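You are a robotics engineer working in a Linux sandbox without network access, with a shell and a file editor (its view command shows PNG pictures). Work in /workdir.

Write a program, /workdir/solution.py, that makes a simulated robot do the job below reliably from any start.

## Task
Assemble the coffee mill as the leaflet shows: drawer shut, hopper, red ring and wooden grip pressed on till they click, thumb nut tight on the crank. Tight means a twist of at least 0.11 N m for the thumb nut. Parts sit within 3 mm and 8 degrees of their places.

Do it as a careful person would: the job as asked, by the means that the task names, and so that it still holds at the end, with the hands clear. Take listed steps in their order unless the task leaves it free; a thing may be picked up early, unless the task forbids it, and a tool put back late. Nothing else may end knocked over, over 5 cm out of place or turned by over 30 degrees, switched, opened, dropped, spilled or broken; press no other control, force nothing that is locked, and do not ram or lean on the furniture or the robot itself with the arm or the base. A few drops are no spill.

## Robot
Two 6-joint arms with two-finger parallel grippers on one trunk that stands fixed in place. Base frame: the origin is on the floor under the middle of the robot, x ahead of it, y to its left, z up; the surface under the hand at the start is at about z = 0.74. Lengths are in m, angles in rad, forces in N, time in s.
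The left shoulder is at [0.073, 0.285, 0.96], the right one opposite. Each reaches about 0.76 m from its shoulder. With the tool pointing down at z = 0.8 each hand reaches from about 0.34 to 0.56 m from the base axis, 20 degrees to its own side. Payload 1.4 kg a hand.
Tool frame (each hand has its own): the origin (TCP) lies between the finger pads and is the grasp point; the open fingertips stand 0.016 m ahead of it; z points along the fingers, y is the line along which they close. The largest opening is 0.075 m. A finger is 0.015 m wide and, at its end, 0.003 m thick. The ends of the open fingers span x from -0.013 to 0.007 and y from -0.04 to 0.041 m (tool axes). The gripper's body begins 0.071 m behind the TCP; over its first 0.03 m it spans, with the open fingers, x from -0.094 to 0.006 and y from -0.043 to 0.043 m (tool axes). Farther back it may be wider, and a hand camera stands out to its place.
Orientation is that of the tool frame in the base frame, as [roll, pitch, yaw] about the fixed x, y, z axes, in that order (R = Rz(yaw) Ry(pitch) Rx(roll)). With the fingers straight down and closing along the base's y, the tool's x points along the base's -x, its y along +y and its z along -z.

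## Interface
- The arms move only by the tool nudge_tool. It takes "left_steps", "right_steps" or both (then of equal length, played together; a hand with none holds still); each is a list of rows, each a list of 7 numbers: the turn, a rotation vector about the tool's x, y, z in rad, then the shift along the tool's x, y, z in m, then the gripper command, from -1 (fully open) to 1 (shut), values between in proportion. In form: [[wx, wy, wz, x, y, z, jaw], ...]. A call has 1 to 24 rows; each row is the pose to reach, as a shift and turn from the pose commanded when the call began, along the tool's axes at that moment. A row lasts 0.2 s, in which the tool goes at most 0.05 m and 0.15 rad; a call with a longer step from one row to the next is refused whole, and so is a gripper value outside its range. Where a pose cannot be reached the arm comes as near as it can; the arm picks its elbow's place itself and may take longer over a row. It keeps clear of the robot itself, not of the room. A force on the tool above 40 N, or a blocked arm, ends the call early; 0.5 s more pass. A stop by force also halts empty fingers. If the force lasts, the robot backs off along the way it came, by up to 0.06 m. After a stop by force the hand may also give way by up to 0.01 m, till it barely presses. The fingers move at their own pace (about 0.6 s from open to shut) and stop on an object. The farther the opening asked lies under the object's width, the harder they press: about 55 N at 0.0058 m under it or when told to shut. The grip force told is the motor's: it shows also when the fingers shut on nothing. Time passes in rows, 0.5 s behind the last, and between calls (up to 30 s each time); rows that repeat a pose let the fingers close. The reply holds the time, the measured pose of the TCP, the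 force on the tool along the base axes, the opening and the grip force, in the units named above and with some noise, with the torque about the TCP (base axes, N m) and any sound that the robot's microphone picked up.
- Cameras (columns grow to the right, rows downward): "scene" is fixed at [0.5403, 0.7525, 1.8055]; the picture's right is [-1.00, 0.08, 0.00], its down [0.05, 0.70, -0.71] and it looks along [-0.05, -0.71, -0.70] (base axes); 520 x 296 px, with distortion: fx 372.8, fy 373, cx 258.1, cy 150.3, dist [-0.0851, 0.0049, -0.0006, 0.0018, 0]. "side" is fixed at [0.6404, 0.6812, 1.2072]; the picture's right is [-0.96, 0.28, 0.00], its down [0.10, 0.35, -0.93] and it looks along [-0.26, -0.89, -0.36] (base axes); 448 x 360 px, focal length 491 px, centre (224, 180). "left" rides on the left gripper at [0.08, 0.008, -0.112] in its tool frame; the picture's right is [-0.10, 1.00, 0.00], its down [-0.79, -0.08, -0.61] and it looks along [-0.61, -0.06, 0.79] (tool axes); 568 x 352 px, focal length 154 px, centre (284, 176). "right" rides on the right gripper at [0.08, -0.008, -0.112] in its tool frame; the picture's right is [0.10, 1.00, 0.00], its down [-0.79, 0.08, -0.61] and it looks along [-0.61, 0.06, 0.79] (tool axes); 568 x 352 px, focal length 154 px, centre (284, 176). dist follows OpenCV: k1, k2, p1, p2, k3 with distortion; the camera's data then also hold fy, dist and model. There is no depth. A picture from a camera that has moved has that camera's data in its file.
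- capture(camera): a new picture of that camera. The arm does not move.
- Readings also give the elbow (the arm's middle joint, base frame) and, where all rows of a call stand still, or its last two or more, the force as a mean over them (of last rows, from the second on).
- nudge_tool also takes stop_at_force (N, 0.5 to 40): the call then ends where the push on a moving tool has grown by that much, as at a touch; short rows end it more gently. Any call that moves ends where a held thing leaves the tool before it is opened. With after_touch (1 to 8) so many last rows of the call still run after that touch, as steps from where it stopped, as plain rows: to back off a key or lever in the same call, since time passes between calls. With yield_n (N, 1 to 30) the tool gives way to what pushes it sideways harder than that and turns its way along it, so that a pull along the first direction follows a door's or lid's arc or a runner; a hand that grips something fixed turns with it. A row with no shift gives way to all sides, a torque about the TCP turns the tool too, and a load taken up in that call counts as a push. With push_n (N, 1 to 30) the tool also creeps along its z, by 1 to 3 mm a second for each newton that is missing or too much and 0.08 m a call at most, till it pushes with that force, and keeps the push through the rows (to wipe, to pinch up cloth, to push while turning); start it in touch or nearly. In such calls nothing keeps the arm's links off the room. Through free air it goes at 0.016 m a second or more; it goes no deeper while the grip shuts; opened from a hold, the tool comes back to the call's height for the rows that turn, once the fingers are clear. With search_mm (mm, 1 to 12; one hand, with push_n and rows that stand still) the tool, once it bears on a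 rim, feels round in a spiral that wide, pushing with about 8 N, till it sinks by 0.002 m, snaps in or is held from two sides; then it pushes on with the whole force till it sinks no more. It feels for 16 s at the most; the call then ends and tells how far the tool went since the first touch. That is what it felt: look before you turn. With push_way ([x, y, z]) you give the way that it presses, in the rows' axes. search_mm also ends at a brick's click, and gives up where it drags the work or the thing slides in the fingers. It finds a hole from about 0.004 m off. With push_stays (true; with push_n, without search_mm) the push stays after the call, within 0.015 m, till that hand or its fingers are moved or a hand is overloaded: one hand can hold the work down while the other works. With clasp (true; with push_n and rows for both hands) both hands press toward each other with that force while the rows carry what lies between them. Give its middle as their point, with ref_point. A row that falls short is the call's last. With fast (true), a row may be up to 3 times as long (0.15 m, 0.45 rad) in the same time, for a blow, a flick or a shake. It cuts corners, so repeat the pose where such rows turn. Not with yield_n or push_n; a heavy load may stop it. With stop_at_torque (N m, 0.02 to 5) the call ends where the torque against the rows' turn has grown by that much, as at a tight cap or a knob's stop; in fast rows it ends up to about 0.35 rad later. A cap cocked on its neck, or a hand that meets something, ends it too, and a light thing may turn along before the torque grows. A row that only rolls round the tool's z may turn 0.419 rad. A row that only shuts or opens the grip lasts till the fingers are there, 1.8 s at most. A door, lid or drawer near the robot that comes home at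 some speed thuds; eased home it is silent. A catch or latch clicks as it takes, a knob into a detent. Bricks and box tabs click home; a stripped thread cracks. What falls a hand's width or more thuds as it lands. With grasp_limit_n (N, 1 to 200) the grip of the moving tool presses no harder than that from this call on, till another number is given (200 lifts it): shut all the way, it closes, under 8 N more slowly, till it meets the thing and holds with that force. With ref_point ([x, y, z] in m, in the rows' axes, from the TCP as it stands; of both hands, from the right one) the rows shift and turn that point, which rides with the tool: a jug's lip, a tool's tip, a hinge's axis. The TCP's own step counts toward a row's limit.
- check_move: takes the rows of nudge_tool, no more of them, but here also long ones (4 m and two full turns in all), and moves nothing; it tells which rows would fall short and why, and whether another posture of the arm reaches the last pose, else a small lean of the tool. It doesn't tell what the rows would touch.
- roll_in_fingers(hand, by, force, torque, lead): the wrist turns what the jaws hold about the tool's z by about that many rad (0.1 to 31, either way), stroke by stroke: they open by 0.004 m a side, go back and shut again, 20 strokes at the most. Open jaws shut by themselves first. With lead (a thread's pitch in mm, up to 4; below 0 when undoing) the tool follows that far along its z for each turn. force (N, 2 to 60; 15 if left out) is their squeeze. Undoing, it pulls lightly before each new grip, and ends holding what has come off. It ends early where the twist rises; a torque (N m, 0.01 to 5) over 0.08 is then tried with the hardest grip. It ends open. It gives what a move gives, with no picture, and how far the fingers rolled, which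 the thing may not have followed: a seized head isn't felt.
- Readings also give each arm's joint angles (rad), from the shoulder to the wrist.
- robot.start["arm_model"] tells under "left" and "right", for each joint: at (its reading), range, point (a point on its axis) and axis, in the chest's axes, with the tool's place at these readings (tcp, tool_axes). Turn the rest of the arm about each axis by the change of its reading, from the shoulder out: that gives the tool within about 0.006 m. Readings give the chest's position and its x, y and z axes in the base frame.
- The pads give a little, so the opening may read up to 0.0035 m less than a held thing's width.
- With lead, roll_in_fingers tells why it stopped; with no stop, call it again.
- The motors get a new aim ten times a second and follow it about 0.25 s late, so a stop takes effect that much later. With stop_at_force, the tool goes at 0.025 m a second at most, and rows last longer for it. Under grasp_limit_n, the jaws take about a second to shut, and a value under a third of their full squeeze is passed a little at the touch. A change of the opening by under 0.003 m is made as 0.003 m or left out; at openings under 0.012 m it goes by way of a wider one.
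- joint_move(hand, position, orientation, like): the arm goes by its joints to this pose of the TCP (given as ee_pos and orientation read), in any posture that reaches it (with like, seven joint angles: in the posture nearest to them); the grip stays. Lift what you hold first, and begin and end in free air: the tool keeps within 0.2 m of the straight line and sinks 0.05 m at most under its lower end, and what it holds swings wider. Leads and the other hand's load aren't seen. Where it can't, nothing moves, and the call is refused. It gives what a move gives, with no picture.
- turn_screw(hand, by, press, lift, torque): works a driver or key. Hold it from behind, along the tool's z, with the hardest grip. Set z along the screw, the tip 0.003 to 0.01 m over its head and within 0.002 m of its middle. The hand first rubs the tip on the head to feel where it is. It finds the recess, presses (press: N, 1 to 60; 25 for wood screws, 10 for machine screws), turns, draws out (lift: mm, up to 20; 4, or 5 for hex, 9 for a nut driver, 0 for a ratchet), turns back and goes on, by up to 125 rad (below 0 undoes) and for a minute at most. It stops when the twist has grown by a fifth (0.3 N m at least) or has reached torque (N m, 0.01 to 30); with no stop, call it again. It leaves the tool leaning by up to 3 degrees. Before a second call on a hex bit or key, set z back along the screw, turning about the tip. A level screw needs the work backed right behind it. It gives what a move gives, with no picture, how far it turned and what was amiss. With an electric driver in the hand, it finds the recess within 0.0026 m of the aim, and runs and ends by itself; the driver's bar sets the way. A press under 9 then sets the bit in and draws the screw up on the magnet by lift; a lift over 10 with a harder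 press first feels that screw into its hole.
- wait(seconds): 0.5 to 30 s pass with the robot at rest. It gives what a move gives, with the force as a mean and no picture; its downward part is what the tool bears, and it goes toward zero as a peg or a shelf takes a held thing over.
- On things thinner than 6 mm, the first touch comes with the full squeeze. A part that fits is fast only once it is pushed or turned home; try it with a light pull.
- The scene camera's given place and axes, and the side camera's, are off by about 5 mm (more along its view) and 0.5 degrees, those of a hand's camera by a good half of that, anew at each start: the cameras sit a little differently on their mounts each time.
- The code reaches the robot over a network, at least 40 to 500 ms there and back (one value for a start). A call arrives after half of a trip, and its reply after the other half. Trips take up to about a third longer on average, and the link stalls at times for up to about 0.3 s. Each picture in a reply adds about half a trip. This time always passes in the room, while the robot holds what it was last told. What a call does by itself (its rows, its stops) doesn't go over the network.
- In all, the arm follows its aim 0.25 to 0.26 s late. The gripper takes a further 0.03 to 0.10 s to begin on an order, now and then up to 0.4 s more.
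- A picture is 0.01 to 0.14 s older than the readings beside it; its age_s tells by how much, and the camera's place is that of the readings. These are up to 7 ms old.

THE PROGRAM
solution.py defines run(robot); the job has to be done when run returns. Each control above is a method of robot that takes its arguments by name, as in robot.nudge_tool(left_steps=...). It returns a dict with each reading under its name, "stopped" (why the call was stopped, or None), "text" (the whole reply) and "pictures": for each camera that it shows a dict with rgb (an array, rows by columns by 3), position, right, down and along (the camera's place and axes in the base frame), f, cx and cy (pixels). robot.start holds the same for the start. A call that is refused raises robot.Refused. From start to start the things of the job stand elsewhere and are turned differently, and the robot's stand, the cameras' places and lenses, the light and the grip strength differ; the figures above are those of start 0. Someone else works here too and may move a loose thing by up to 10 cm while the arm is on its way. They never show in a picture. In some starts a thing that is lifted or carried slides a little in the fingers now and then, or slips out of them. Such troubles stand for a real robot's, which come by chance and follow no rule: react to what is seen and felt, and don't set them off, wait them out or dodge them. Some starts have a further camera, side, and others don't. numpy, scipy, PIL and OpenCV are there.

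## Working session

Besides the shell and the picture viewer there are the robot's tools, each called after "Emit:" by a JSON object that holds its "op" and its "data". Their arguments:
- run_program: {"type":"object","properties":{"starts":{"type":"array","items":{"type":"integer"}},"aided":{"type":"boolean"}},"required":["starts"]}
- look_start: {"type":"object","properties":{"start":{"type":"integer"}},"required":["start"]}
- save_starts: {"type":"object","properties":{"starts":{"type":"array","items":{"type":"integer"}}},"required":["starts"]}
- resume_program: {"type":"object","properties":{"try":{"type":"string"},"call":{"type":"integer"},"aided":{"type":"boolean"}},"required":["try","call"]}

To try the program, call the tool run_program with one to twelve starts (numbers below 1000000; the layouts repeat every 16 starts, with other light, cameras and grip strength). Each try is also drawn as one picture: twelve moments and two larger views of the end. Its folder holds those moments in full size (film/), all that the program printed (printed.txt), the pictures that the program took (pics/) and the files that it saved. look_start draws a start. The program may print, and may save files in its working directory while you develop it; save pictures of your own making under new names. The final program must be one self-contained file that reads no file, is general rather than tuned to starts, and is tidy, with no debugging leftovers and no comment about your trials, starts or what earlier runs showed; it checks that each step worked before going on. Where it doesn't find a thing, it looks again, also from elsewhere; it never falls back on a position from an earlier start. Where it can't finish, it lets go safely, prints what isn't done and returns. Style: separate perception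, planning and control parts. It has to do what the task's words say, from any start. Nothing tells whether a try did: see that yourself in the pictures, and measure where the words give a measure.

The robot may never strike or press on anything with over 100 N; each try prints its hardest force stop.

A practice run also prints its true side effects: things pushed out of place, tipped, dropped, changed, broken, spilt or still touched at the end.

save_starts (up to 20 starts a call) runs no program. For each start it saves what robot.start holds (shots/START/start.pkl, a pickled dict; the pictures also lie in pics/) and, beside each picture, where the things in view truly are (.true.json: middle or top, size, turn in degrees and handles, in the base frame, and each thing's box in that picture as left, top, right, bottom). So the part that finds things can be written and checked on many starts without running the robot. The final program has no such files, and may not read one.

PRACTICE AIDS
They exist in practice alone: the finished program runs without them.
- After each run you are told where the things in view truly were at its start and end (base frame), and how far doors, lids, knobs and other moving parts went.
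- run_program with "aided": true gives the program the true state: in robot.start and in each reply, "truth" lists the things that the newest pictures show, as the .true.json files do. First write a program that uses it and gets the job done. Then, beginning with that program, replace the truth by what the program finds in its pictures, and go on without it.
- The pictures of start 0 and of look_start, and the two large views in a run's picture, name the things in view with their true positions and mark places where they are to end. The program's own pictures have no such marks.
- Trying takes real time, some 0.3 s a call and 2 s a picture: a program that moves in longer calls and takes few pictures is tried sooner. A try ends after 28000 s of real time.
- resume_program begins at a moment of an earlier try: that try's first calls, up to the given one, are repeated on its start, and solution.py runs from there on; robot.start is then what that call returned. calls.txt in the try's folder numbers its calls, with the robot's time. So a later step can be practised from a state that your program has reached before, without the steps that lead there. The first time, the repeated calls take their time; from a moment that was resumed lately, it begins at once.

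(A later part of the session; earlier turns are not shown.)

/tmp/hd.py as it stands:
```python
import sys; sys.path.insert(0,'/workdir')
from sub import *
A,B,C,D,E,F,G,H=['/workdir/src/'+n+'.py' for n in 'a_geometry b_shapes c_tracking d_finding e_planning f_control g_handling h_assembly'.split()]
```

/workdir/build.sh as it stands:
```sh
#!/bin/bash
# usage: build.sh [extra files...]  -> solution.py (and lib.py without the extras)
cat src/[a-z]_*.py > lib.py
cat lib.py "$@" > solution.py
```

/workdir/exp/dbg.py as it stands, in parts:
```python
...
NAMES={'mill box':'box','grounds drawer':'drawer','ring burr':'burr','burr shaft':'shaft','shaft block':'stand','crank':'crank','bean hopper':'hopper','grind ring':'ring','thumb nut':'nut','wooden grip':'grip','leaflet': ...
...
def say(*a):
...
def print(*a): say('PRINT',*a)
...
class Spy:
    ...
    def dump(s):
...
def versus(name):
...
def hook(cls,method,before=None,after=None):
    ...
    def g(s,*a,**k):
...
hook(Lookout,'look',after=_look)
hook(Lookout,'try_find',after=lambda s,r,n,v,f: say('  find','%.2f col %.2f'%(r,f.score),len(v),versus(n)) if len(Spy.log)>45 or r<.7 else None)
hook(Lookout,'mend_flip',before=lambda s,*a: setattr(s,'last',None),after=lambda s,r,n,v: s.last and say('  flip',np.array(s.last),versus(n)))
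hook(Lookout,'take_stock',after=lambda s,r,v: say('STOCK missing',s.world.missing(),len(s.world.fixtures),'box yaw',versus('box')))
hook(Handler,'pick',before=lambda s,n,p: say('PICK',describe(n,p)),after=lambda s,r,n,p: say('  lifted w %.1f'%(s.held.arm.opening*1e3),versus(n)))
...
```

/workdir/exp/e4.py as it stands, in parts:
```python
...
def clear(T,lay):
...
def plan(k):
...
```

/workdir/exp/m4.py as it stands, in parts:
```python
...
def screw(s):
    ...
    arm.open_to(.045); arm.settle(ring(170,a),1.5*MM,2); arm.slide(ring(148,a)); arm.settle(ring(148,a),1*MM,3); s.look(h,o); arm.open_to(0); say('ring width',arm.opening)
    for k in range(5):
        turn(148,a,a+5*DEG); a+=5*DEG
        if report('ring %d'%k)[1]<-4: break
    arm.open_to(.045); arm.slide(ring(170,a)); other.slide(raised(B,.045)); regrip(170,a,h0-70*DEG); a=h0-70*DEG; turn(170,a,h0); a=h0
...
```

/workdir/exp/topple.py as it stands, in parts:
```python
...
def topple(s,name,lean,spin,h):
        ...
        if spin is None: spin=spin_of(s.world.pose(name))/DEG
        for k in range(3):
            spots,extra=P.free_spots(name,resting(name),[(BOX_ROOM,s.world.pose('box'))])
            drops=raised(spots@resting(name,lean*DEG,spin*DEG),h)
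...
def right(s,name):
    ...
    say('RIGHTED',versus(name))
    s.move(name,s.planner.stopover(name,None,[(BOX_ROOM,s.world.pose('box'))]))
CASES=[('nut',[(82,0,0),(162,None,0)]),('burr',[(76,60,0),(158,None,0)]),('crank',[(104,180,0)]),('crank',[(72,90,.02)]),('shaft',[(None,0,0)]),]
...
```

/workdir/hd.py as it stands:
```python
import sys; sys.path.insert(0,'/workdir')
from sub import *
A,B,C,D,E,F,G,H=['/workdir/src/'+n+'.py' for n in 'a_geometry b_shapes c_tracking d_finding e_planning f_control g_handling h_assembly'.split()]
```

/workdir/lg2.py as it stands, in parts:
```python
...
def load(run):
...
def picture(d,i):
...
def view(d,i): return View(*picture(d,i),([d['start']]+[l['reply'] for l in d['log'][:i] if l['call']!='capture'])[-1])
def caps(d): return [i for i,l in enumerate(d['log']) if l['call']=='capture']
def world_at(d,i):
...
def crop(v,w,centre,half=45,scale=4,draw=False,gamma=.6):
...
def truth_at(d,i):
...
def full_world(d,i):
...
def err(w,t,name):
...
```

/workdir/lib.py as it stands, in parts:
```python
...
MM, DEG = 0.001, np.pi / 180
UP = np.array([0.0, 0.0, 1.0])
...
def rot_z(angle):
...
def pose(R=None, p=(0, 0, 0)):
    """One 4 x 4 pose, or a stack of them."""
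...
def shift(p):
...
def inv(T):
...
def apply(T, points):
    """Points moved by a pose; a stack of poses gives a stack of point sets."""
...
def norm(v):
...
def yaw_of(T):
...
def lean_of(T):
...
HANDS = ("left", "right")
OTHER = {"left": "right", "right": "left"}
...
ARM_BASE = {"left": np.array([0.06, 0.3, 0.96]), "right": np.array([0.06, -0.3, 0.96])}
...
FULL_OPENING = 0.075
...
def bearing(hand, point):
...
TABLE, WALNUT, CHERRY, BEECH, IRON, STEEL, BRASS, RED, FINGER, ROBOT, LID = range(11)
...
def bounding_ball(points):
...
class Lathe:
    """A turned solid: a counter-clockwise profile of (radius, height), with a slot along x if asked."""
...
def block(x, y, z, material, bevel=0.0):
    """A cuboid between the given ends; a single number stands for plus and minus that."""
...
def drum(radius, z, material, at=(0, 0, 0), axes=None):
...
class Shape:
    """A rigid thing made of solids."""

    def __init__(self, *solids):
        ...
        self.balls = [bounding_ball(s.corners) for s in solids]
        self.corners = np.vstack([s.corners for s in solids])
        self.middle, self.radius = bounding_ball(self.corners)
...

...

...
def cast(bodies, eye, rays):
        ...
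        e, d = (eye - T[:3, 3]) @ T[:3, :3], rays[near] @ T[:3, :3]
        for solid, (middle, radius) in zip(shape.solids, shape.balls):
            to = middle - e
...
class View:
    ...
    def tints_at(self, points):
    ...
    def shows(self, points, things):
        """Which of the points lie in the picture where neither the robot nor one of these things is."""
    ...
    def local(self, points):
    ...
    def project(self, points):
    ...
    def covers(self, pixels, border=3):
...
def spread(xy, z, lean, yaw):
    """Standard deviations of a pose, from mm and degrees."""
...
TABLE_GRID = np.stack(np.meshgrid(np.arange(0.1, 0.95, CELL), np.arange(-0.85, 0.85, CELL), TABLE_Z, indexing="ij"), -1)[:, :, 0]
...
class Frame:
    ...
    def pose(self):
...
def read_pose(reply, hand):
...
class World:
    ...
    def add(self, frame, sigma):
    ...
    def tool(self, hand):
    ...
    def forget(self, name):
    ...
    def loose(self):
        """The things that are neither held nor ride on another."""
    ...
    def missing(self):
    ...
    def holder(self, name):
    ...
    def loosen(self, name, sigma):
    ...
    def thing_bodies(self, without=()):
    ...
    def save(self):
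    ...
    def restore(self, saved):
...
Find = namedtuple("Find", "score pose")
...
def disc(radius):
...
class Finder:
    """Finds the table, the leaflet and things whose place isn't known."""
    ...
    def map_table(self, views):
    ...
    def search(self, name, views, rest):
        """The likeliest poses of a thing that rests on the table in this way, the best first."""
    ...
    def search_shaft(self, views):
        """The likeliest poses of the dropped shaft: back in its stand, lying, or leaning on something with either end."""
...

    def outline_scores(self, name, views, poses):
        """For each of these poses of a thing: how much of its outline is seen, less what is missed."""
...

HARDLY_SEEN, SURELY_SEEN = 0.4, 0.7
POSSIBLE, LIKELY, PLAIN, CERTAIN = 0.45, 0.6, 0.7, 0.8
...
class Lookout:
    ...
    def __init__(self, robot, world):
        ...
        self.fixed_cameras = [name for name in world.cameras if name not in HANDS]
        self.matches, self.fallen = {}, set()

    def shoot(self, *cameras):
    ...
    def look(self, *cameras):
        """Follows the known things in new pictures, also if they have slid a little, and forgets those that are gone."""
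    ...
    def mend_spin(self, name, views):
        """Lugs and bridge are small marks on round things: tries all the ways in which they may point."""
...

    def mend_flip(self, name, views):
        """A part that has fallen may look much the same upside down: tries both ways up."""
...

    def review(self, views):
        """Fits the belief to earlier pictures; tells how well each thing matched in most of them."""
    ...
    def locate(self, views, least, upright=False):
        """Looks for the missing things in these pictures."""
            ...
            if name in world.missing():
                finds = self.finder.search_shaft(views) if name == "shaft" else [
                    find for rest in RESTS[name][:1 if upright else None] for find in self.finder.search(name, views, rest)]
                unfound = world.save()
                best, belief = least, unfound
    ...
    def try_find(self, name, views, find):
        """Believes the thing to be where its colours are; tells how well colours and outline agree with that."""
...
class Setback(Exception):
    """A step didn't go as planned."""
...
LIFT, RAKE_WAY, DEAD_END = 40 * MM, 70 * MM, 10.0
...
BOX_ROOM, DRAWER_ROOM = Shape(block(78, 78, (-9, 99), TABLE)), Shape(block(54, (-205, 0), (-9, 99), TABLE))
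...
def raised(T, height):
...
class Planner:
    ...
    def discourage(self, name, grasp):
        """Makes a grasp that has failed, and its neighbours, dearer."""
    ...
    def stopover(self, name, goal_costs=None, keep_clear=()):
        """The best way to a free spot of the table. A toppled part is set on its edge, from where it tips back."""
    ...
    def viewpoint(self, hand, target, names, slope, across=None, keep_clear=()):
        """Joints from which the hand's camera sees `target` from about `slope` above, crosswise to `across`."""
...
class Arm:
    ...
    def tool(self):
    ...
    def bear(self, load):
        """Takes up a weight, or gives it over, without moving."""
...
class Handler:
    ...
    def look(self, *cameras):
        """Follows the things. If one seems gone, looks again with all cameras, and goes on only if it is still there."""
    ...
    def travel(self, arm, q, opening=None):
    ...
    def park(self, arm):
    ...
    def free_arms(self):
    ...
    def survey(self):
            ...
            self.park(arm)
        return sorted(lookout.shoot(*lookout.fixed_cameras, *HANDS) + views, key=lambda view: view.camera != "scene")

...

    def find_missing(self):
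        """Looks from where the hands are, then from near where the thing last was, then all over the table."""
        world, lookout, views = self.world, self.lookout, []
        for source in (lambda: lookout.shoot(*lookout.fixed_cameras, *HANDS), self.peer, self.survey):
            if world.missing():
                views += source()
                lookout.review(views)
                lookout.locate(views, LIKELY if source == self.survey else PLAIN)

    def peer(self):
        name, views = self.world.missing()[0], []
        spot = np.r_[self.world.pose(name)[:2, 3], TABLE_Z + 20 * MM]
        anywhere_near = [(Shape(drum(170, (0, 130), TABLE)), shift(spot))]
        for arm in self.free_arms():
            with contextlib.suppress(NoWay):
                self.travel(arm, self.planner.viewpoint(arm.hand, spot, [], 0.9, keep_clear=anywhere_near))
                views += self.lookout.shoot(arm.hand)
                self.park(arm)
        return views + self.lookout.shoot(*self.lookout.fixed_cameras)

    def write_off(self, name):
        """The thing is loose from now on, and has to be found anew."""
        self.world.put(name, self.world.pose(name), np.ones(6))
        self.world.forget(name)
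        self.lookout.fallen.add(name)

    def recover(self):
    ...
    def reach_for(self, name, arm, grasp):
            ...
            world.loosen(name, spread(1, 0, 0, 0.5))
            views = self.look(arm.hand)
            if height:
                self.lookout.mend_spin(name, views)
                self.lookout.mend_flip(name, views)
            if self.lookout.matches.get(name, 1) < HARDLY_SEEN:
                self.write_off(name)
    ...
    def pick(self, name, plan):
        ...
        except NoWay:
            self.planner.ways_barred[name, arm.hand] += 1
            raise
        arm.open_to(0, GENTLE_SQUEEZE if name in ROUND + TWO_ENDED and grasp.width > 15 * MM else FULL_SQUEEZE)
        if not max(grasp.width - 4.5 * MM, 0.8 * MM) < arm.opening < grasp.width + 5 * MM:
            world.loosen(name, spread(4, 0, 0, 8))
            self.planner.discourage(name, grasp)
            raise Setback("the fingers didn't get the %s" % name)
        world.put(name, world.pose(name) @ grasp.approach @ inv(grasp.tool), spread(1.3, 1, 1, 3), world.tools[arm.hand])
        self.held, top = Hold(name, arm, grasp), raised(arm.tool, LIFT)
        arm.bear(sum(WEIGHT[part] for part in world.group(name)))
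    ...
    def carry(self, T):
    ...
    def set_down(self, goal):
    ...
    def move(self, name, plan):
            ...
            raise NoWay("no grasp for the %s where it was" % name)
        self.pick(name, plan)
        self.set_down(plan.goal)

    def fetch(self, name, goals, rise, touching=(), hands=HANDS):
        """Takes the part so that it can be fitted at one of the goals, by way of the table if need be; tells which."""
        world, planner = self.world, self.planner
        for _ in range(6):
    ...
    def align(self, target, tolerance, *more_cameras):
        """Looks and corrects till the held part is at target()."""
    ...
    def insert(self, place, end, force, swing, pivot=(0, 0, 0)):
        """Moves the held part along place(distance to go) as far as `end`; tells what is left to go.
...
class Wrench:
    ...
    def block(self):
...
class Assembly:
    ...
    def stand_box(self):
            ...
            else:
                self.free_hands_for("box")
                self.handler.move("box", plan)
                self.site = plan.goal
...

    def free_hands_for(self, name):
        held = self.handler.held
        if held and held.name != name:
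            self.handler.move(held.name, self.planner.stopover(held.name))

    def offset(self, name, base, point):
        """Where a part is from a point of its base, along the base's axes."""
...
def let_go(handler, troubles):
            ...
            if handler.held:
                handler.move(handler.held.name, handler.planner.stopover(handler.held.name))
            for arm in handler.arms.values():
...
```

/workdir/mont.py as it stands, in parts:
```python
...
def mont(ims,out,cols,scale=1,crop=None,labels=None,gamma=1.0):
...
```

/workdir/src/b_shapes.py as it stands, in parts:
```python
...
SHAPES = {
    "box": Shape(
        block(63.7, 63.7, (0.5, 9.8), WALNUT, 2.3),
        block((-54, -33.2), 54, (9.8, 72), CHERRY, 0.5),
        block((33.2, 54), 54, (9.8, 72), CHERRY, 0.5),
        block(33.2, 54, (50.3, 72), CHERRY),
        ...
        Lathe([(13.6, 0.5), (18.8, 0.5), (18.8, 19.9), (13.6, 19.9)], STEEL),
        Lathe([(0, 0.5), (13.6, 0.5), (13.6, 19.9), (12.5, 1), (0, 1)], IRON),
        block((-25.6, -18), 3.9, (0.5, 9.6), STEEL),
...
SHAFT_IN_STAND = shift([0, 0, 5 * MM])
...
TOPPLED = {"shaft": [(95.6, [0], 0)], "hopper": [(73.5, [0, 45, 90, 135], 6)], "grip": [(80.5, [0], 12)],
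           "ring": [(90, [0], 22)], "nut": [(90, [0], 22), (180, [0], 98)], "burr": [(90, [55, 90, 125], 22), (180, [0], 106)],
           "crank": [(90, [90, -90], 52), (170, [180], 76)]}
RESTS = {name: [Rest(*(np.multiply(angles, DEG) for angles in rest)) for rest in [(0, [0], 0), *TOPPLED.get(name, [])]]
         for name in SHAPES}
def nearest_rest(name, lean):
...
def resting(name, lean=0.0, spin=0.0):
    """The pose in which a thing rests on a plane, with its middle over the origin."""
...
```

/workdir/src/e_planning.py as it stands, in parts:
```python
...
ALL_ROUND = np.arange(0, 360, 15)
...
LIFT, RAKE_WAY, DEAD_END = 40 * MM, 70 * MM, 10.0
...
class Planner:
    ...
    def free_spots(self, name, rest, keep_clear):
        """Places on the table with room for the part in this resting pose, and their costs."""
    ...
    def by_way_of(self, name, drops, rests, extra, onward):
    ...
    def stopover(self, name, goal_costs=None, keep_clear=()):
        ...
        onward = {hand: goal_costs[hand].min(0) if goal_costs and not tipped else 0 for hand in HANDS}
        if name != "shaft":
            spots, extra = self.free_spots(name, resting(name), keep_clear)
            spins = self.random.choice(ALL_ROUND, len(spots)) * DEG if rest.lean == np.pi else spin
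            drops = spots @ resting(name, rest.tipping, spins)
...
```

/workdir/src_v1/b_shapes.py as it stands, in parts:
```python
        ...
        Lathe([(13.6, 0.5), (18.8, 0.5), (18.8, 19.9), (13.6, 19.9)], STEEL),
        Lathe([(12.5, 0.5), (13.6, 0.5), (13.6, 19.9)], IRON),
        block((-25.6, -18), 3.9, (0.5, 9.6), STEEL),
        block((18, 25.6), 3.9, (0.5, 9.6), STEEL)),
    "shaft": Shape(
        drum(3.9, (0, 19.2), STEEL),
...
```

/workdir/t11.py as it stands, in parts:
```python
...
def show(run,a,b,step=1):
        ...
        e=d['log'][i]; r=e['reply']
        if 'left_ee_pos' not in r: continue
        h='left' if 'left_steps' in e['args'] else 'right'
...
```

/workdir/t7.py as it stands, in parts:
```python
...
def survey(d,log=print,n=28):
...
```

```bash
cd /workdir && cat > t16.py <<'EOF'
# t16.py name size_mm draw RUN:from:to[:n] ... : best views
import sys
from lg2 import *
name=sys.argv[1]; size=float(sys.argv[2])*1e-3; draw=int(sys.argv[3]); ims=[];lab=[]
for a in sys.argv[4:]:
    r,lo,hi,*n=a.split(':'); d=load(r); got=[]
    for i in caps(d):
        if not int(lo)<=i<int(hi): continue
        c=np.array(truth_at(d,i)[name]['centre']); w=world_at(d,i); v=view(d,i); v.pose=w.cameras[v.camera].pose
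        c=c+err(w,truth_at(d,i),'stand')*1e-3*[1,1,0]
        if v.covers(v.project(c[None]),15)[0]: got.append((v.focal[0]/norm(v.local(c[None]))[0],i,v,w,c))
    seen=set();k=0
    for s,i,v,w,c in sorted(got,key=lambda g:-g[0]):
        key=(v.camera,round(s/20))
        if key in seen or k>=int(n[0] if n else 2): continue
        seen.add(key);k+=1; half=v.focal[0]/v.local(c[None])[0,2]*size
        ims.append(cv2.resize(crop(v,w,c,half,90/half,draw),(180,180))); lab.append('%d %s'%(i,v.camera))
mont(ims,'v/a.png',7,labels=lab)
EOF
python3 t16.py burr 38 0 025_start3:100:136:3 025_start3:137:141:1 025_start8:205:230:3 025_start8:357:370:2 025_start13:104:152:3 025_start9:150:202:2; grep -A3 "^225" runs/025_start3/out.txt | cut -c1-150; python3 - <<'EOF'
from lg2 import *
for r,cs in (('025_start13',(434,448)),('025_start8',(657,670,680,692))):
    d=load(r)
    for c in cs:
        l=d['log'][c-1]; h='left' if 'left_steps' in l['args'] else 'right'; T=read_pose(l['reply'],h); i=[k for k in caps(d) if k<c][-1]; w=world_at(d,i)
        print(r,c,l['reply'][h+'_grip_width'],T[:3,3],T[2,:3],truth_at(d,c)['crank']['tilt'],lean_of(w.pose('crank'))/DEG,err(w,truth_at(d,i),'crank'))
EOF
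```

```text
225 PICK crank right cost 1.8 tilt 6 width 11 from [ 294.7 -300.5] goal [ 532.6 -474.5  768.5] yaw -60
234   lifted w 10.9 crank e-t [-2.4  1.7  0.1] yaw -1 tilt 0/0 foot 39
240    >> heard: thud
242   look right crank 0.09
025_start13 434 0.0108 [0.43 0.11 0.76] [-0.1  -0.02 -1.  ] 0 90.00014008422363 [ 7.93 16.45 -1.88]
025_start13 448 0.0 [0.44 0.11 0.77] [-0.35 -0.02 -0.93] 0 90.00014065000423 [ 5.95 15.5  -1.88]
025_start8 657 0.0 [ 0.39 -0.25  0.76] [-0.01  0.02 -1.  ] 0 90.00021842415688 [-2.13  2.74 -3.06]
025_start8 670 0.0109 [ 0.39 -0.25  0.76] [ 0.26  0.   -0.97] 0 90.00067444572544 [-0.76  5.96 -3.06]
025_start8 680 0.0108 [ 0.39 -0.25  0.76] [-0.01  0.01 -1.  ] 0 90.00067669920378 [-0.75  4.98 -3.06]
025_start8 692 0.0107 [ 0.39 -0.24  0.76] [ 0.26  0.   -0.97] 0 90.00083703924938 [-1.03  6.44 -3.05]
```

View /workdir/v/a.png

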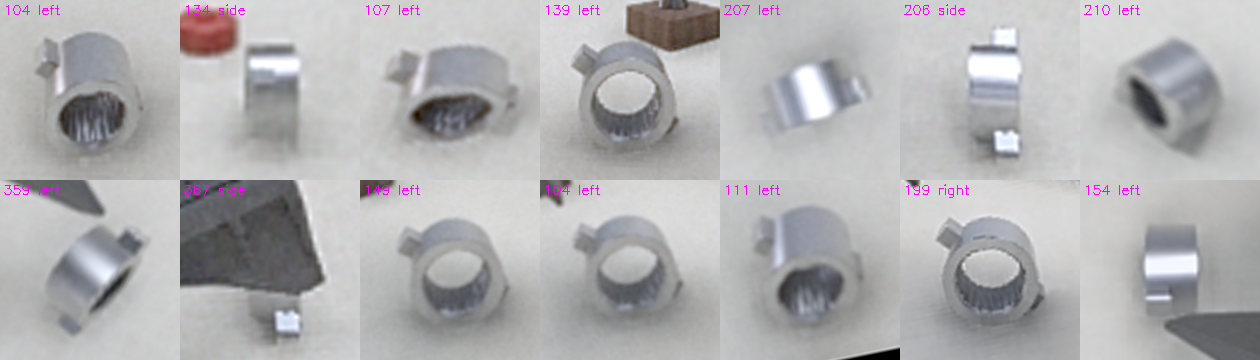

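```bash
cd /workdir && cat > /tmp/e.py <<'EOF'
from hd import *
between(D,'''    def mend_flip(self, name, views):''','''    def review(self, views):''','')
sub(D,"        self.matches, self.fallen = {}, set()\n","        self.matches = {}\n")
sub(G,'''            if height:
                self.lookout.mend_spin(name, views)
                self.lookout.mend_flip(name, views)
''','''            self.lookout.mend_spin(name, views if height else [])
''')
sub(G,"        self.lookout.fallen.add(name)\n","")
between(D,'''                finds = self.finder.search_shaft(views) if''','''                unfound = world.save()''','''                finds = self.finder.search(name, views, RESTS[name][0]) if upright else self.finder.search_all(name, views)
''')
sub(D,'''    def outline_scores(self''','''    def search_all(self, name, views, each=3):
        """The likeliest poses for each way in which a thing can rest."""
        if name == "shaft":
            return self.search_shaft(views)
        return [find for rest in RESTS[name] for find in self.search(name, views, rest)[:each]]

    def outline_scores(self''')
open(D,'a').write('''
    def reconsider(self, name, views):
        """Tries the ways in which a part may lie, also end for end, and keeps that in which its outline is best seen."""
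        world, finder = self.world, self.finder
        self.review(views)
        places, beliefs = [world.pose(name)], {}
        world.forget(name)
        unfound = world.save()
        places += [find.pose for find in finder.search_all(name, views, 1) if find.score > 0.2]
        for place in places:
            pivot = shift(apply(place, SHAPES[name].middle))
            for turn in (0, np.pi) if name == "crank" or np.sin(lean_of(place)) > 0.1 else (0,):
                world.restore(unfound)
                self.try_find(name, views, Find(0, pivot @ pose(rot_z(turn)) @ inv(pivot) @ place))
                beliefs[finder.outline_scores(name, views, [world.pose(name)])[0]] = world.save()
        world.restore(beliefs[max(beliefs)])
''')
between(G,'''    def find_missing(self):''','''    def peer(self):''','''    def find_missing(self):
        """Looks from where the hands are, then from near where the thing last was, then all over the table."""
        world, lookout, views, lost = self.world, self.lookout, [], self.world.missing()
        for source in (lambda: lookout.shoot(*lookout.fixed_cameras, *HANDS), self.peer, self.survey):
            if world.missing():
                views += source()
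                lookout.review(views)
                lookout.locate(views, POSSIBLE + 0.05 if source == self.survey else LIKELY if source == self.peer else PLAIN)
        for name in lost:
            if name in TOPPLED and name in world.known:
                self.inspect(name)

    def inspect(self, name):
        """A close look from two sides, to tell how a part lies."""
        middle, views = apply(self.world.pose(name), SHAPES[name].middle), []
        arm = min(self.free_arms(), key=lambda arm: norm(middle - ARM_BASE[arm.hand]))
        with contextlib.suppress(NoWay):
            self.park(self.arms[OTHER[arm.hand]])
            for across in bearing(arm.hand, middle) + np.array([-45, 45]) * DEG:
                self.travel(arm, self.planner.viewpoint(arm.hand, middle, [name], 0.6, across), FULL_OPENING)
                views += self.lookout.shoot(arm.hand)
        self.lookout.reconsider(name, views + self.lookout.shoot(*self.lookout.fixed_cameras))

''')
sub(G,'''            world.loosen(name, spread(4, 0, 0, 8))
            self.planner.discourage(name, grasp)
''','''            world.loosen(name, spread(4, 0, 0, 8))
            self.planner.discourage(name, grasp)
            if name in TOPPLED and name in world.loose():
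                self.write_off(name)
''')
sub(G,'''            self.planner.ways_barred[name, arm.hand] += 1
''','''            self.planner.ways_barred[name, arm.hand] += 1 + self.planner.ways_barred[name, arm.hand]
            self.planner.discourage(name, grasp)
''')
sub(G,'''        self.pick(name, plan)
        self.set_down(plan.goal)
''','''        self.pick(name, plan)
        self.set_down(plan.goal)
        self.find_missing()
        if name not in self.world.known:
            raise Setback("the %s is lost" % name)
''')
sub(G,'''        self.look(arm.hand)

    def release''','''        if abs(nearest_rest(name, lean_of(goal)).lean - lean_of(goal)) > DEG:
            self.write_off(name)
        self.look(arm.hand)

    def release''')
sub(B,"Lathe([(0, 0.5), (13.6, 0.5), (13.6, 19.9), (12.5, 1), (0, 1)], IRON)","Lathe([(12.8, 0.5), (13.6, 0.5), (13.6, 19.9)], IRON)")
between('exp/dbg.py',"hook(Lookout,'mend_flip'","hook(Lookout,'take_stock'","""_sc=[]
hook(Finder,'outline_scores',after=lambda s,r,n,v,p: len(p)==1 and _sc.append('%d:%d'%(round(lean_of(p[0])/DEG),r[0])))
hook(Lookout,'reconsider',before=lambda *a: _sc.clear(),after=lambda s,r,n,v: say('  flip [%s]'%' '.join(_sc),versus(n)))
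""")
sub('exp/dbg.py',"if len(Spy.log)>45 or r<.7 else None","if f.score and (len(Spy.log)>45 or r<.7) else None")
EOF
python3 /tmp/e.py && ./build.sh exp/dbg.py && cat t7.py | head -30; python3 t10.py 025_start3 burr 100 112 | cut -c1-80; python3 t10.py 025_start8 burr 200 215| cut -c1-80;  python3 t10.py 025_start13 burr 100 115| cut -c1-80
```

```text
import sys,time
from lg2 import *
PER={'stand':90,'hopper':180,'burr':180,'ring':1,'nut':1,'grip':1}
def survey(d,log=print,n=28):
    w=World(d['start']); L=Lookout(None,w); truth={}
    views=[]; last=d['start']
    for i,l in enumerate(d['log'][:n]):
        truth.update(tposes(l['reply'].get('truth') or []))
        if l['call']=='capture': views.append(View(*picture(d,i),last))
        else: last=l['reply']
    views+=[View(c,p,d['start']) for c,p in d['start']['pictures'].items()]
    views.sort(key=lambda v:v.camera!='scene'); w.take_readings(last)
    out=[]; tf=L.try_find
    def spy(n,vs,f):
        r=tf(n,vs,f); out.append('%s%.0f/%.0f'%(n[:2],f.score*100,r*100)); return r
    L.try_find=spy
    def err(n,T): return (n[:2],norm(T[:2,3]-truth[n][:2,3])*1e3,wrap(yaw_of(T)-yaw_of(truth[n]),PER.get(n,360)*DEG)/DEG)
    t0=time.time(); L.take_stock(views)
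    es=[err(n,w.pose(n)) for n in SHAPES if n in w.known and n!='shaft']
    log(' '.join(out),'t %.0f'%(time.time()-t0),len(w.fixtures),'|',' '.join('%s %.0f/%.0f'%e for e in es if e[1]>10 or abs(e[2])>6),w.missing(),flush=True)
    return w,views
if __name__=='__main__':
    for s in sys.argv[1:]: survey(load(s),lambda *a,**k:print(s[-7:],*a,**k))
  burr col 0.62 tot 0.52 lean 0 spin 0 [ -7.  10. -10.]
  burr col 0.61 tot 0.49 lean 180 spin -149 [ -8.  10. -10.]
  burr col 0.52 tot 0.47 lean 79 spin -20 [ 340. -470.    1.]
  burr col 0.51 tot 0.42 lean 89 spin 125 [-11.   9.  -1.]
  burr col 0.49 tot 0.44 lean 180 spin 67 [ 342. -469.  -10.]
102 ['burr'] 6s [0.45, 0.44, 0.759] -56.0 90
  burr col 0.65 tot 0.00 lean 90 spin 115 [ 229. -397.   -1.]
  burr col 0.62 tot 0.57 lean 82 spin 33 [ 213. -484.   -0.]
  burr col 0.62 tot 0.57 lean 0 spin 0 [ 223. -405.  -10.]
  burr col 0.61 tot 0.65 lean 180 spin -153 [ 224. -406.  -10.]
  burr col 0.57 tot 0.52 lean 180 spin -99 [ 216. -480.  -10.]
205 ['burr'] 4s [0.309, 0.392, 0.759] -89.0 90
  burr col 0.66 tot 0.63 lean 90 spin 59 [ 1. -0. -1.]
  burr col 0.64 tot 0.00 lean 0 spin 0 [ -6.  -1. -10.]
  burr col 0.63 tot 0.49 lean 180 spin -34 [ -8. -10. -10.]
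  burr col 0.60 tot 0.60 lean 0 spin 0 [-163.  -49.  -10.]
  burr col 0.60 tot 0.55 lean 180 spin 0 [-163.  -49.  -10.]
109 ['burr'] 6s [0.533, 0.259, 0.759] 122.0 90
```

```bash
cd /workdir && cat > /tmp/e.py <<'EOF'
from hd import *
between(G,'''    def find_missing(self):''','''    def peer(self):''','''    def find_missing(self):
        """Looks from where the hands are, then from near where the thing last was, then all over the table."""
        world, lookout, views = self.world, self.lookout, []
        for source, least in ((self.glance, PLAIN), (self.peer, LIKELY), (self.survey, LIKELY), *[(list, POSSIBLE)] * 3):
            if lost := world.missing():
                views += source()
                lookout.review(views)
                lookout.locate(views, least)
                for name in lost:
                    if name in TOPPLED and name in world.known:
                        views += self.inspect(name)

    def glance(self):
        return self.lookout.shoot(*self.lookout.fixed_cameras, *HANDS)

    def inspect(self, name):
        """A close look from two sides, to tell whether a part is there and how it lies."""
        middle, views = apply(self.world.pose(name), SHAPES[name].middle), []
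        arm = min(self.free_arms(), key=lambda arm: norm(middle - ARM_BASE[arm.hand]))
        with contextlib.suppress(NoWay):
            self.park(self.arms[OTHER[arm.hand]])
            for across in bearing(arm.hand, middle) + np.array([-45, 45]) * DEG:
                self.travel(arm, self.planner.viewpoint(arm.hand, middle, [name], 0.6, across), FULL_OPENING)
                views += self.lookout.shoot(arm.hand)
        if views:
            self.lookout.reconsider(name, views)
        return views

''')
sub(G,"sorted(lookout.shoot(*lookout.fixed_cameras, *HANDS) + views","sorted(self.glance() + views")
sub(D,'''        places, beliefs = [world.pose(name)], {}
        world.forget(name)
        unfound = world.save()
''','''        places = [world.pose(name)]
        world.forget(name)
        unfound = world.save()
        beliefs = {CHANCE_EDGES: unfound}
''')
sub(D,"HARDLY_SEEN, SURELY_SEEN = 0.4, 0.7","HARDLY_SEEN, SURELY_SEEN, CHANCE_EDGES = 0.4, 0.7, 5")
# the shaft can be tipped over to be put down
sub(E,'''        if name != "shaft":
            spots, extra = self.free_spots(name, resting(name), keep_clear)
''','''        if name == "shaft" and self.world.holder(name):
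            spots, extra = self.free_spots(name, resting(name, rest.lean), keep_clear)
            drops = spots @ resting(name, rest.tipping, self.random.choice(ALL_ROUND, len(spots)) * DEG)
            plans.append(self.by_way_of(name, drops, drops, extra + 2 * DEAD_END, onward))
        elif name != "shaft":
            spots, extra = self.free_spots(name, resting(name), keep_clear)
''')
sub(E,"resting(name, rest.tipping, self.random.choice(ALL_ROUND, len(spots)) * DEG)\n            plans","resting(name, 55 * DEG, self.random.choice(ALL_ROUND, len(spots)) * DEG)\n            plans")
EOF
python3 /tmp/e.py && ./build.sh exp/dbg.py && (python3 t7.py 019_start16 019_start17 019_start18 019_start19 019_start20 019_start21 > v/1.txt & python3 t7.py 019_start22 019_start23 019_start24 019_start25 019_start26 019_start27 > v/2.txt; wait); cat v/1.txt v/2.txt | sed -E 's/ (st|ri|nu|gr|cr)[0-9]+\/[0-9]+//g'; sed -n '/def stopover/,/def rake/p' src/e_planning.py
```

```text
start16 bu80/90 t 41 1 | ri 10/-0 []
start17 bu52/75 t 40 1 |  []
start18 bu79/89 t 36 1 |  []
start19 bu64/71 bu56/56 bu56/56 t 38 1 | ho 10/-0 gr 10/0 []
start20 bu70/85 t 35 1 |  []
start21 bu78/88 t 42 1 |  []
start22 bu84/91 t 46 1 |  []
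start23 bu83/83 t 34 1 |  []
start24 bu60/78 t 40 1 |  []
start25 bu78/78 t 39 1 |  []
start26 bu69/84 t 40 1 |  []
start27 bu77/88 t 32 1 |  []
    def stopover(self, name, goal_costs=None, keep_clear=()):
        """The best way to a free spot of the table. A toppled part is set on its edge, from where it tips back."""
        place, plans = self.world.pose(name), []
        rest, spin = RESTS[name][1] if name == "shaft" else nearest_rest(name, lean_of(place)), spin_of(place)
        tipped = nearest_rest(name, rest.tipping).lean
        onward = {hand: goal_costs[hand].min(0) if goal_costs and not tipped else 0 for hand in HANDS}
        if name == "shaft" and self.world.holder(name):
            spots, extra = self.free_spots(name, resting(name, rest.lean), keep_clear)
            drops = spots @ resting(name, 55 * DEG, self.random.choice(ALL_ROUND, len(spots)) * DEG)
            plans.append(self.by_way_of(name, drops, drops, extra + 2 * DEAD_END, onward))
        elif name != "shaft":
            spots, extra = self.free_spots(name, resting(name), keep_clear)
            spins = self.random.choice(ALL_ROUND, len(spots)) * DEG if rest.lean == np.pi else spin
            drops = spots @ resting(name, rest.tipping, spins)
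            plans.append(self.by_way_of(name, drops, spots @ resting(name, tipped, spins), extra, onward))
            onward = {hand: 5 + self.reach_costs(name, hand, self.holding(name, drops[:60]), LIFT, 0.5).min(0)
                      for hand in HANDS if rest.lean}
        if onward:
            lying = resting(name, rest.lean, spin)
            spots, extra = self.free_spots(name, lying, keep_clear)
            plans.append(self.by_way_of(name, spots @ lying, spots @ lying, extra + len(plans), onward))
        return min(plans, key=lambda plan: plan.cost)

    def rake(self, name):
```

```bash
cd /workdir && cat > t17.py <<'EOF'
import sys,glob
from lg2 import *
for p in sys.argv[1:]:
  for r in sorted(glob.glob('runs/'+p)):
    try: d=load(r[5:])
    except Exception: continue
    last={NAMES[x['name']]:(0,np.array(x['centre'])) for x in d['start'].get('truth') or []}; near={}; o=[]
    for i,l in enumerate(d['log']):
        rp=l['reply']
        if 'left_ee_pos' in rp:
            for n,(j,c) in last.items():
                if min(norm(np.array(rp[h+'_ee_pos'])-c) for h in HANDS)<(.075 if n in('box','drawer','stand') else .05): near[n]=i
        for x in rp.get('truth') or []:
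            n=NAMES[x['name']]; c=np.array(x['centre'])
            if n in last and norm(c-last[n][1])>.015 and abs(c[2]-last[n][1][2])<.001 and i-near.get(n,-99)>12: o.append('%s@%d %.0f'%(n,i,norm(c-last[n][1])*1e3))
            last[n]=(i,c)
    print(r[5:].replace('_start',':'),*o,end='; ')
EOF
python3 t17.py '01[4-8]_*' '02[0-5]_*'; echo
sed -i 's/Lathe(\[(12.8, 0.5), (13.6, 0.5), (13.6, 19.9)\], IRON)/Lathe([(0, 0.5), (13.6, 0.5), (13.6, 19.9), (12.5, 1), (0, 1)], IRON)/' lib.py;  (python3 t7.py 019_start17 019_start19  > v/1.txt & python3 t7.py 019_start24 019_start26 > v/2.txt; wait); cat v/1.txt v/2.txt | sed -E 's/ (st|ri|nu|gr|cr)[0-9]+\/[0-9]+//g'
```

```text
014:10; 015:10; 016:10; 017:10; 018:10; 020:0; 020:10 box@424 17 burr@424 17 hopper@424 17; 020:2 hopper@288 30; 020:3; 020:4; 020:7 box@658 31 burr@658 31 hopper@658 30; 021:0 crank@426 71 grip@659 96; 021:10 grip@489 93 grip@498 85; 021:2; 021:4 box@28 54 grip@627 98 grip@635 101; 021:6; 021:7 burr@147 52 grip@672 92 grip@673 96 grip@682 75; 022:12 grip@663 31; 022:13; 022:3; 022:5; 022:8 burr@167 72; 022:9 crank@587 69 grip@772 97 grip@779 16; 025:13; 025:3; 025:8 box@52 56 box@53 34; 025:9; 
start17 bu80/89 t 36 1 |  []
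start19 bu83/83 t 33 1 | ho 10/-0 gr 10/0 []
start24 bu81/87 t 35 1 |  []
start26 bu84/91 t 38 1 |  []
```

```bash
cd /workdir && cat > /tmp/e.py <<'EOF'
from hd import *
sub(B,"""        Lathe([(12.8, 0.5), (13.6, 0.5), (13.6, 19.9)], IRON),
        block((-25.6, -18), 3.9, (0.5, 9.6), STEEL),
        block((18, 25.6), 3.9, (0.5, 9.6), STEEL)),""","""        Lathe([(12.5, 0.5), (13.6, 0.5), (13.6, 19.9)], IRON),
        block((-25.6, -18), 3.9, (0.5, 9.6), STEEL),
        block((18, 25.6), 3.9, (0.5, 9.6), STEEL),
        shade=[drum(12.5, (0.5, 1), IRON)]),""")
between(A,'''    """A rigid thing made of solids."""''','''        self.corners = np.vstack([s.corners for s in solids])''','''    """A rigid thing made of solids. `shade` is only drawn: it stands for the dark inside a tube that stands on end."""

    def __init__(self, *solids, shade=()):
        self.solids, self.shaded = solids, (*solids, *shade)
        self.balls = [bounding_ball(s.corners) for s in self.shaded]
''')
sub(A,"in zip(shape.solids, shape.balls):","in zip(shape.shaded if abs(T[2, 2]) > 0.9 else shape.solids, shape.balls):")
# held shaft goes back into its stand
between(E,'''        if name == "shaft" and self.world.holder(name):''','''            spots, extra = self.free_spots(name, resting(name), keep_clear)''','''        if name != "shaft":
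''')
sub(G,'''    def fetch(self, name''','''    def put_away(self):
        """Frees the hand that holds something. An upright shaft goes back into its stand."""
        name, arm, _ = self.held
        plan = self.planner.stopover(name)
        if name != "shaft" or np.isfinite(plan.cost):
            return self.move(name, plan)

        def place(height):
            return raised(self.world.pose("stand") @ SHAFT_IN_STAND, height) @ pose(rot_z(turn))

        turn = (bearing(arm.hand, self.world.pose("stand")[:3, 3]) - bearing(arm.hand, arm.tool[:3, 3])
                + yaw_of(self.world.pose(name)) - yaw_of(self.world.pose("stand")))
        self.carry(place(LIFT))
        self.align(functools.partial(place, 25 * MM), MM)
        self.insert(place, MM, -UP, np.array([2 * MM, 2 * MM, 0, 0, 0, 0]))
        arm.bear(0)
        self.release(place(0), spread(0.5, 0.3, 0.7, 3), "stand")

    def fetch(self, name''')
sub(H,'''    def free_hands_for(self, name):
        held = self.handler.held
        if held and held.name != name:
            self.handler.move(held.name, self.planner.stopover(held.name))

''','')
sub(H,'''                self.free_hands_for("box")
''','''                if self.handler.held and not self.world.holder("box"):
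                    self.handler.put_away()
''')
sub(H,"                handler.move(handler.held.name, handler.planner.stopover(handler.held.name))","                handler.put_away()")
s=open('exp/topple.py').read()
s=s.replace("    s.move(name,s.planner.stopover(name,None,[(BOX_ROOM,s.world.pose('box'))]))","    s.put_away()")
s=s.replace("for k in range(3):\n            spots,extra=P.free_spots(name,resting(name),[(BOX_ROOM,s.world.pose('box'))])","for k in range(5):\n            spots,extra=P.free_spots(name,resting(name,1.5),[(BOX_ROOM,s.world.pose('box'))])\n            if name=='nut' and lean<90: spin=k*30")
open('exp/topple.py','w').write(s)
EOF
python3 /tmp/e.py && ./build.sh exp/dbg.py exp/topple.py && python3 - <<'EOF'
from lg2 import *
d=load('025_start3'); i=[c for c in caps(d) if c>242 and picture(d,c)[0]=='scene'][0]; w=full_world(d,i); v=view(d,i); v.pose=w.cameras['scene'].pose
im=cv2.resize(v.image[...,::-1].clip(0,255).astype(np.uint8),None,fx=2,fy=2)
e=w.table&~(cv2.erode(w.table.astype(np.uint8),disc(1))>0)
for p in v.project(TABLE_GRID[e])*2: cv2.circle(im,tuple(p.astype(int)),0,(0,255,0))
cv2.circle(im,tuple((v.project(np.array([[.5326,-.4745,.74]]))[0]*2).astype(int)),3,(0,0,255))
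cv2.imwrite('v/a.png',im[:250,150:850])
for k in range(234,242):
    l=d['log'][k]; r=l['reply']
    if 'right_ee_pos' in r: print(k+1,len(l['args'].get('right_steps',[])),r['right_ee_pos'],r['right_grip_width'],r['time'])
EOF
```

```text
235 20 [0.519, -0.5047, 0.8245] 0.0109 543.7
237 5 [0.5187, -0.5053, 0.7886] 0.0109 545.5
238 4 [0.5191, -0.5054, 0.7817] 0.0109 546.9
239 4 [0.5196, -0.5052, 0.7813] 0.0109 548.4
240 2 [0.5195, -0.505, 0.7812] 0.0341 549.6
241 6 [0.5195, -0.503, 0.8202] 0.0341 551.4
```

View /workdir/v/a.png

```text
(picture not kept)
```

```bash
cd /workdir && cat > t18.py <<'EOF'
import sys,pickle
from t7 import *
for s in sys.argv[1:]:
    w,views=survey(load(s),lambda *a,**k:None)
    for v in views: v.readings={k:x for k,x in v.readings.items() if k!='pictures'}
    w.readings=None
    pickle.dump((w,views),open('/tmp/sv_%s.pkl'%s.split('start')[1],'wb'))
EOF
./build.sh exp/dbg.py; (python3 t18.py 019_start{16,17,18,19,20,21,22} & python3 t18.py 019_start{23,24,25,26,27} 022_start{12,13} 025_start3; wait); cat > t19.py <<'EOF'
import sys,glob,pickle
from lg2 import *
ims=[];lab=[]
for f in sorted(glob.glob('/tmp/sv_*.pkl')):
    w,views=pickle.load(open(f,'rb')); F=Finder(w)
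    if len(sys.argv)>1: F.map_table(views); F.trim_table(views)
    S=np.array([v.shows(TABLE_GRID,w.thing_bodies()) for v in views]); I=np.array([v.tints_at(TABLE_GRID) for v in views])
    im=((I*S[...,None]).sum(0)/(S.sum(0)[...,None]+1e-6)*190).clip(0,255).astype(np.uint8)[...,::-1].copy()
    im[w.table&~(cv2.erode(w.table.astype(np.uint8),disc(1),borderValue=0)>0)]=(0,200,0)
    ims.append(im[::-1,::-1].copy()); lab.append(f[8:-4])
mont(ims,'v/a.png',4,labels=lab)
EOF
python3 t19.py
```

```text
(no output)
```

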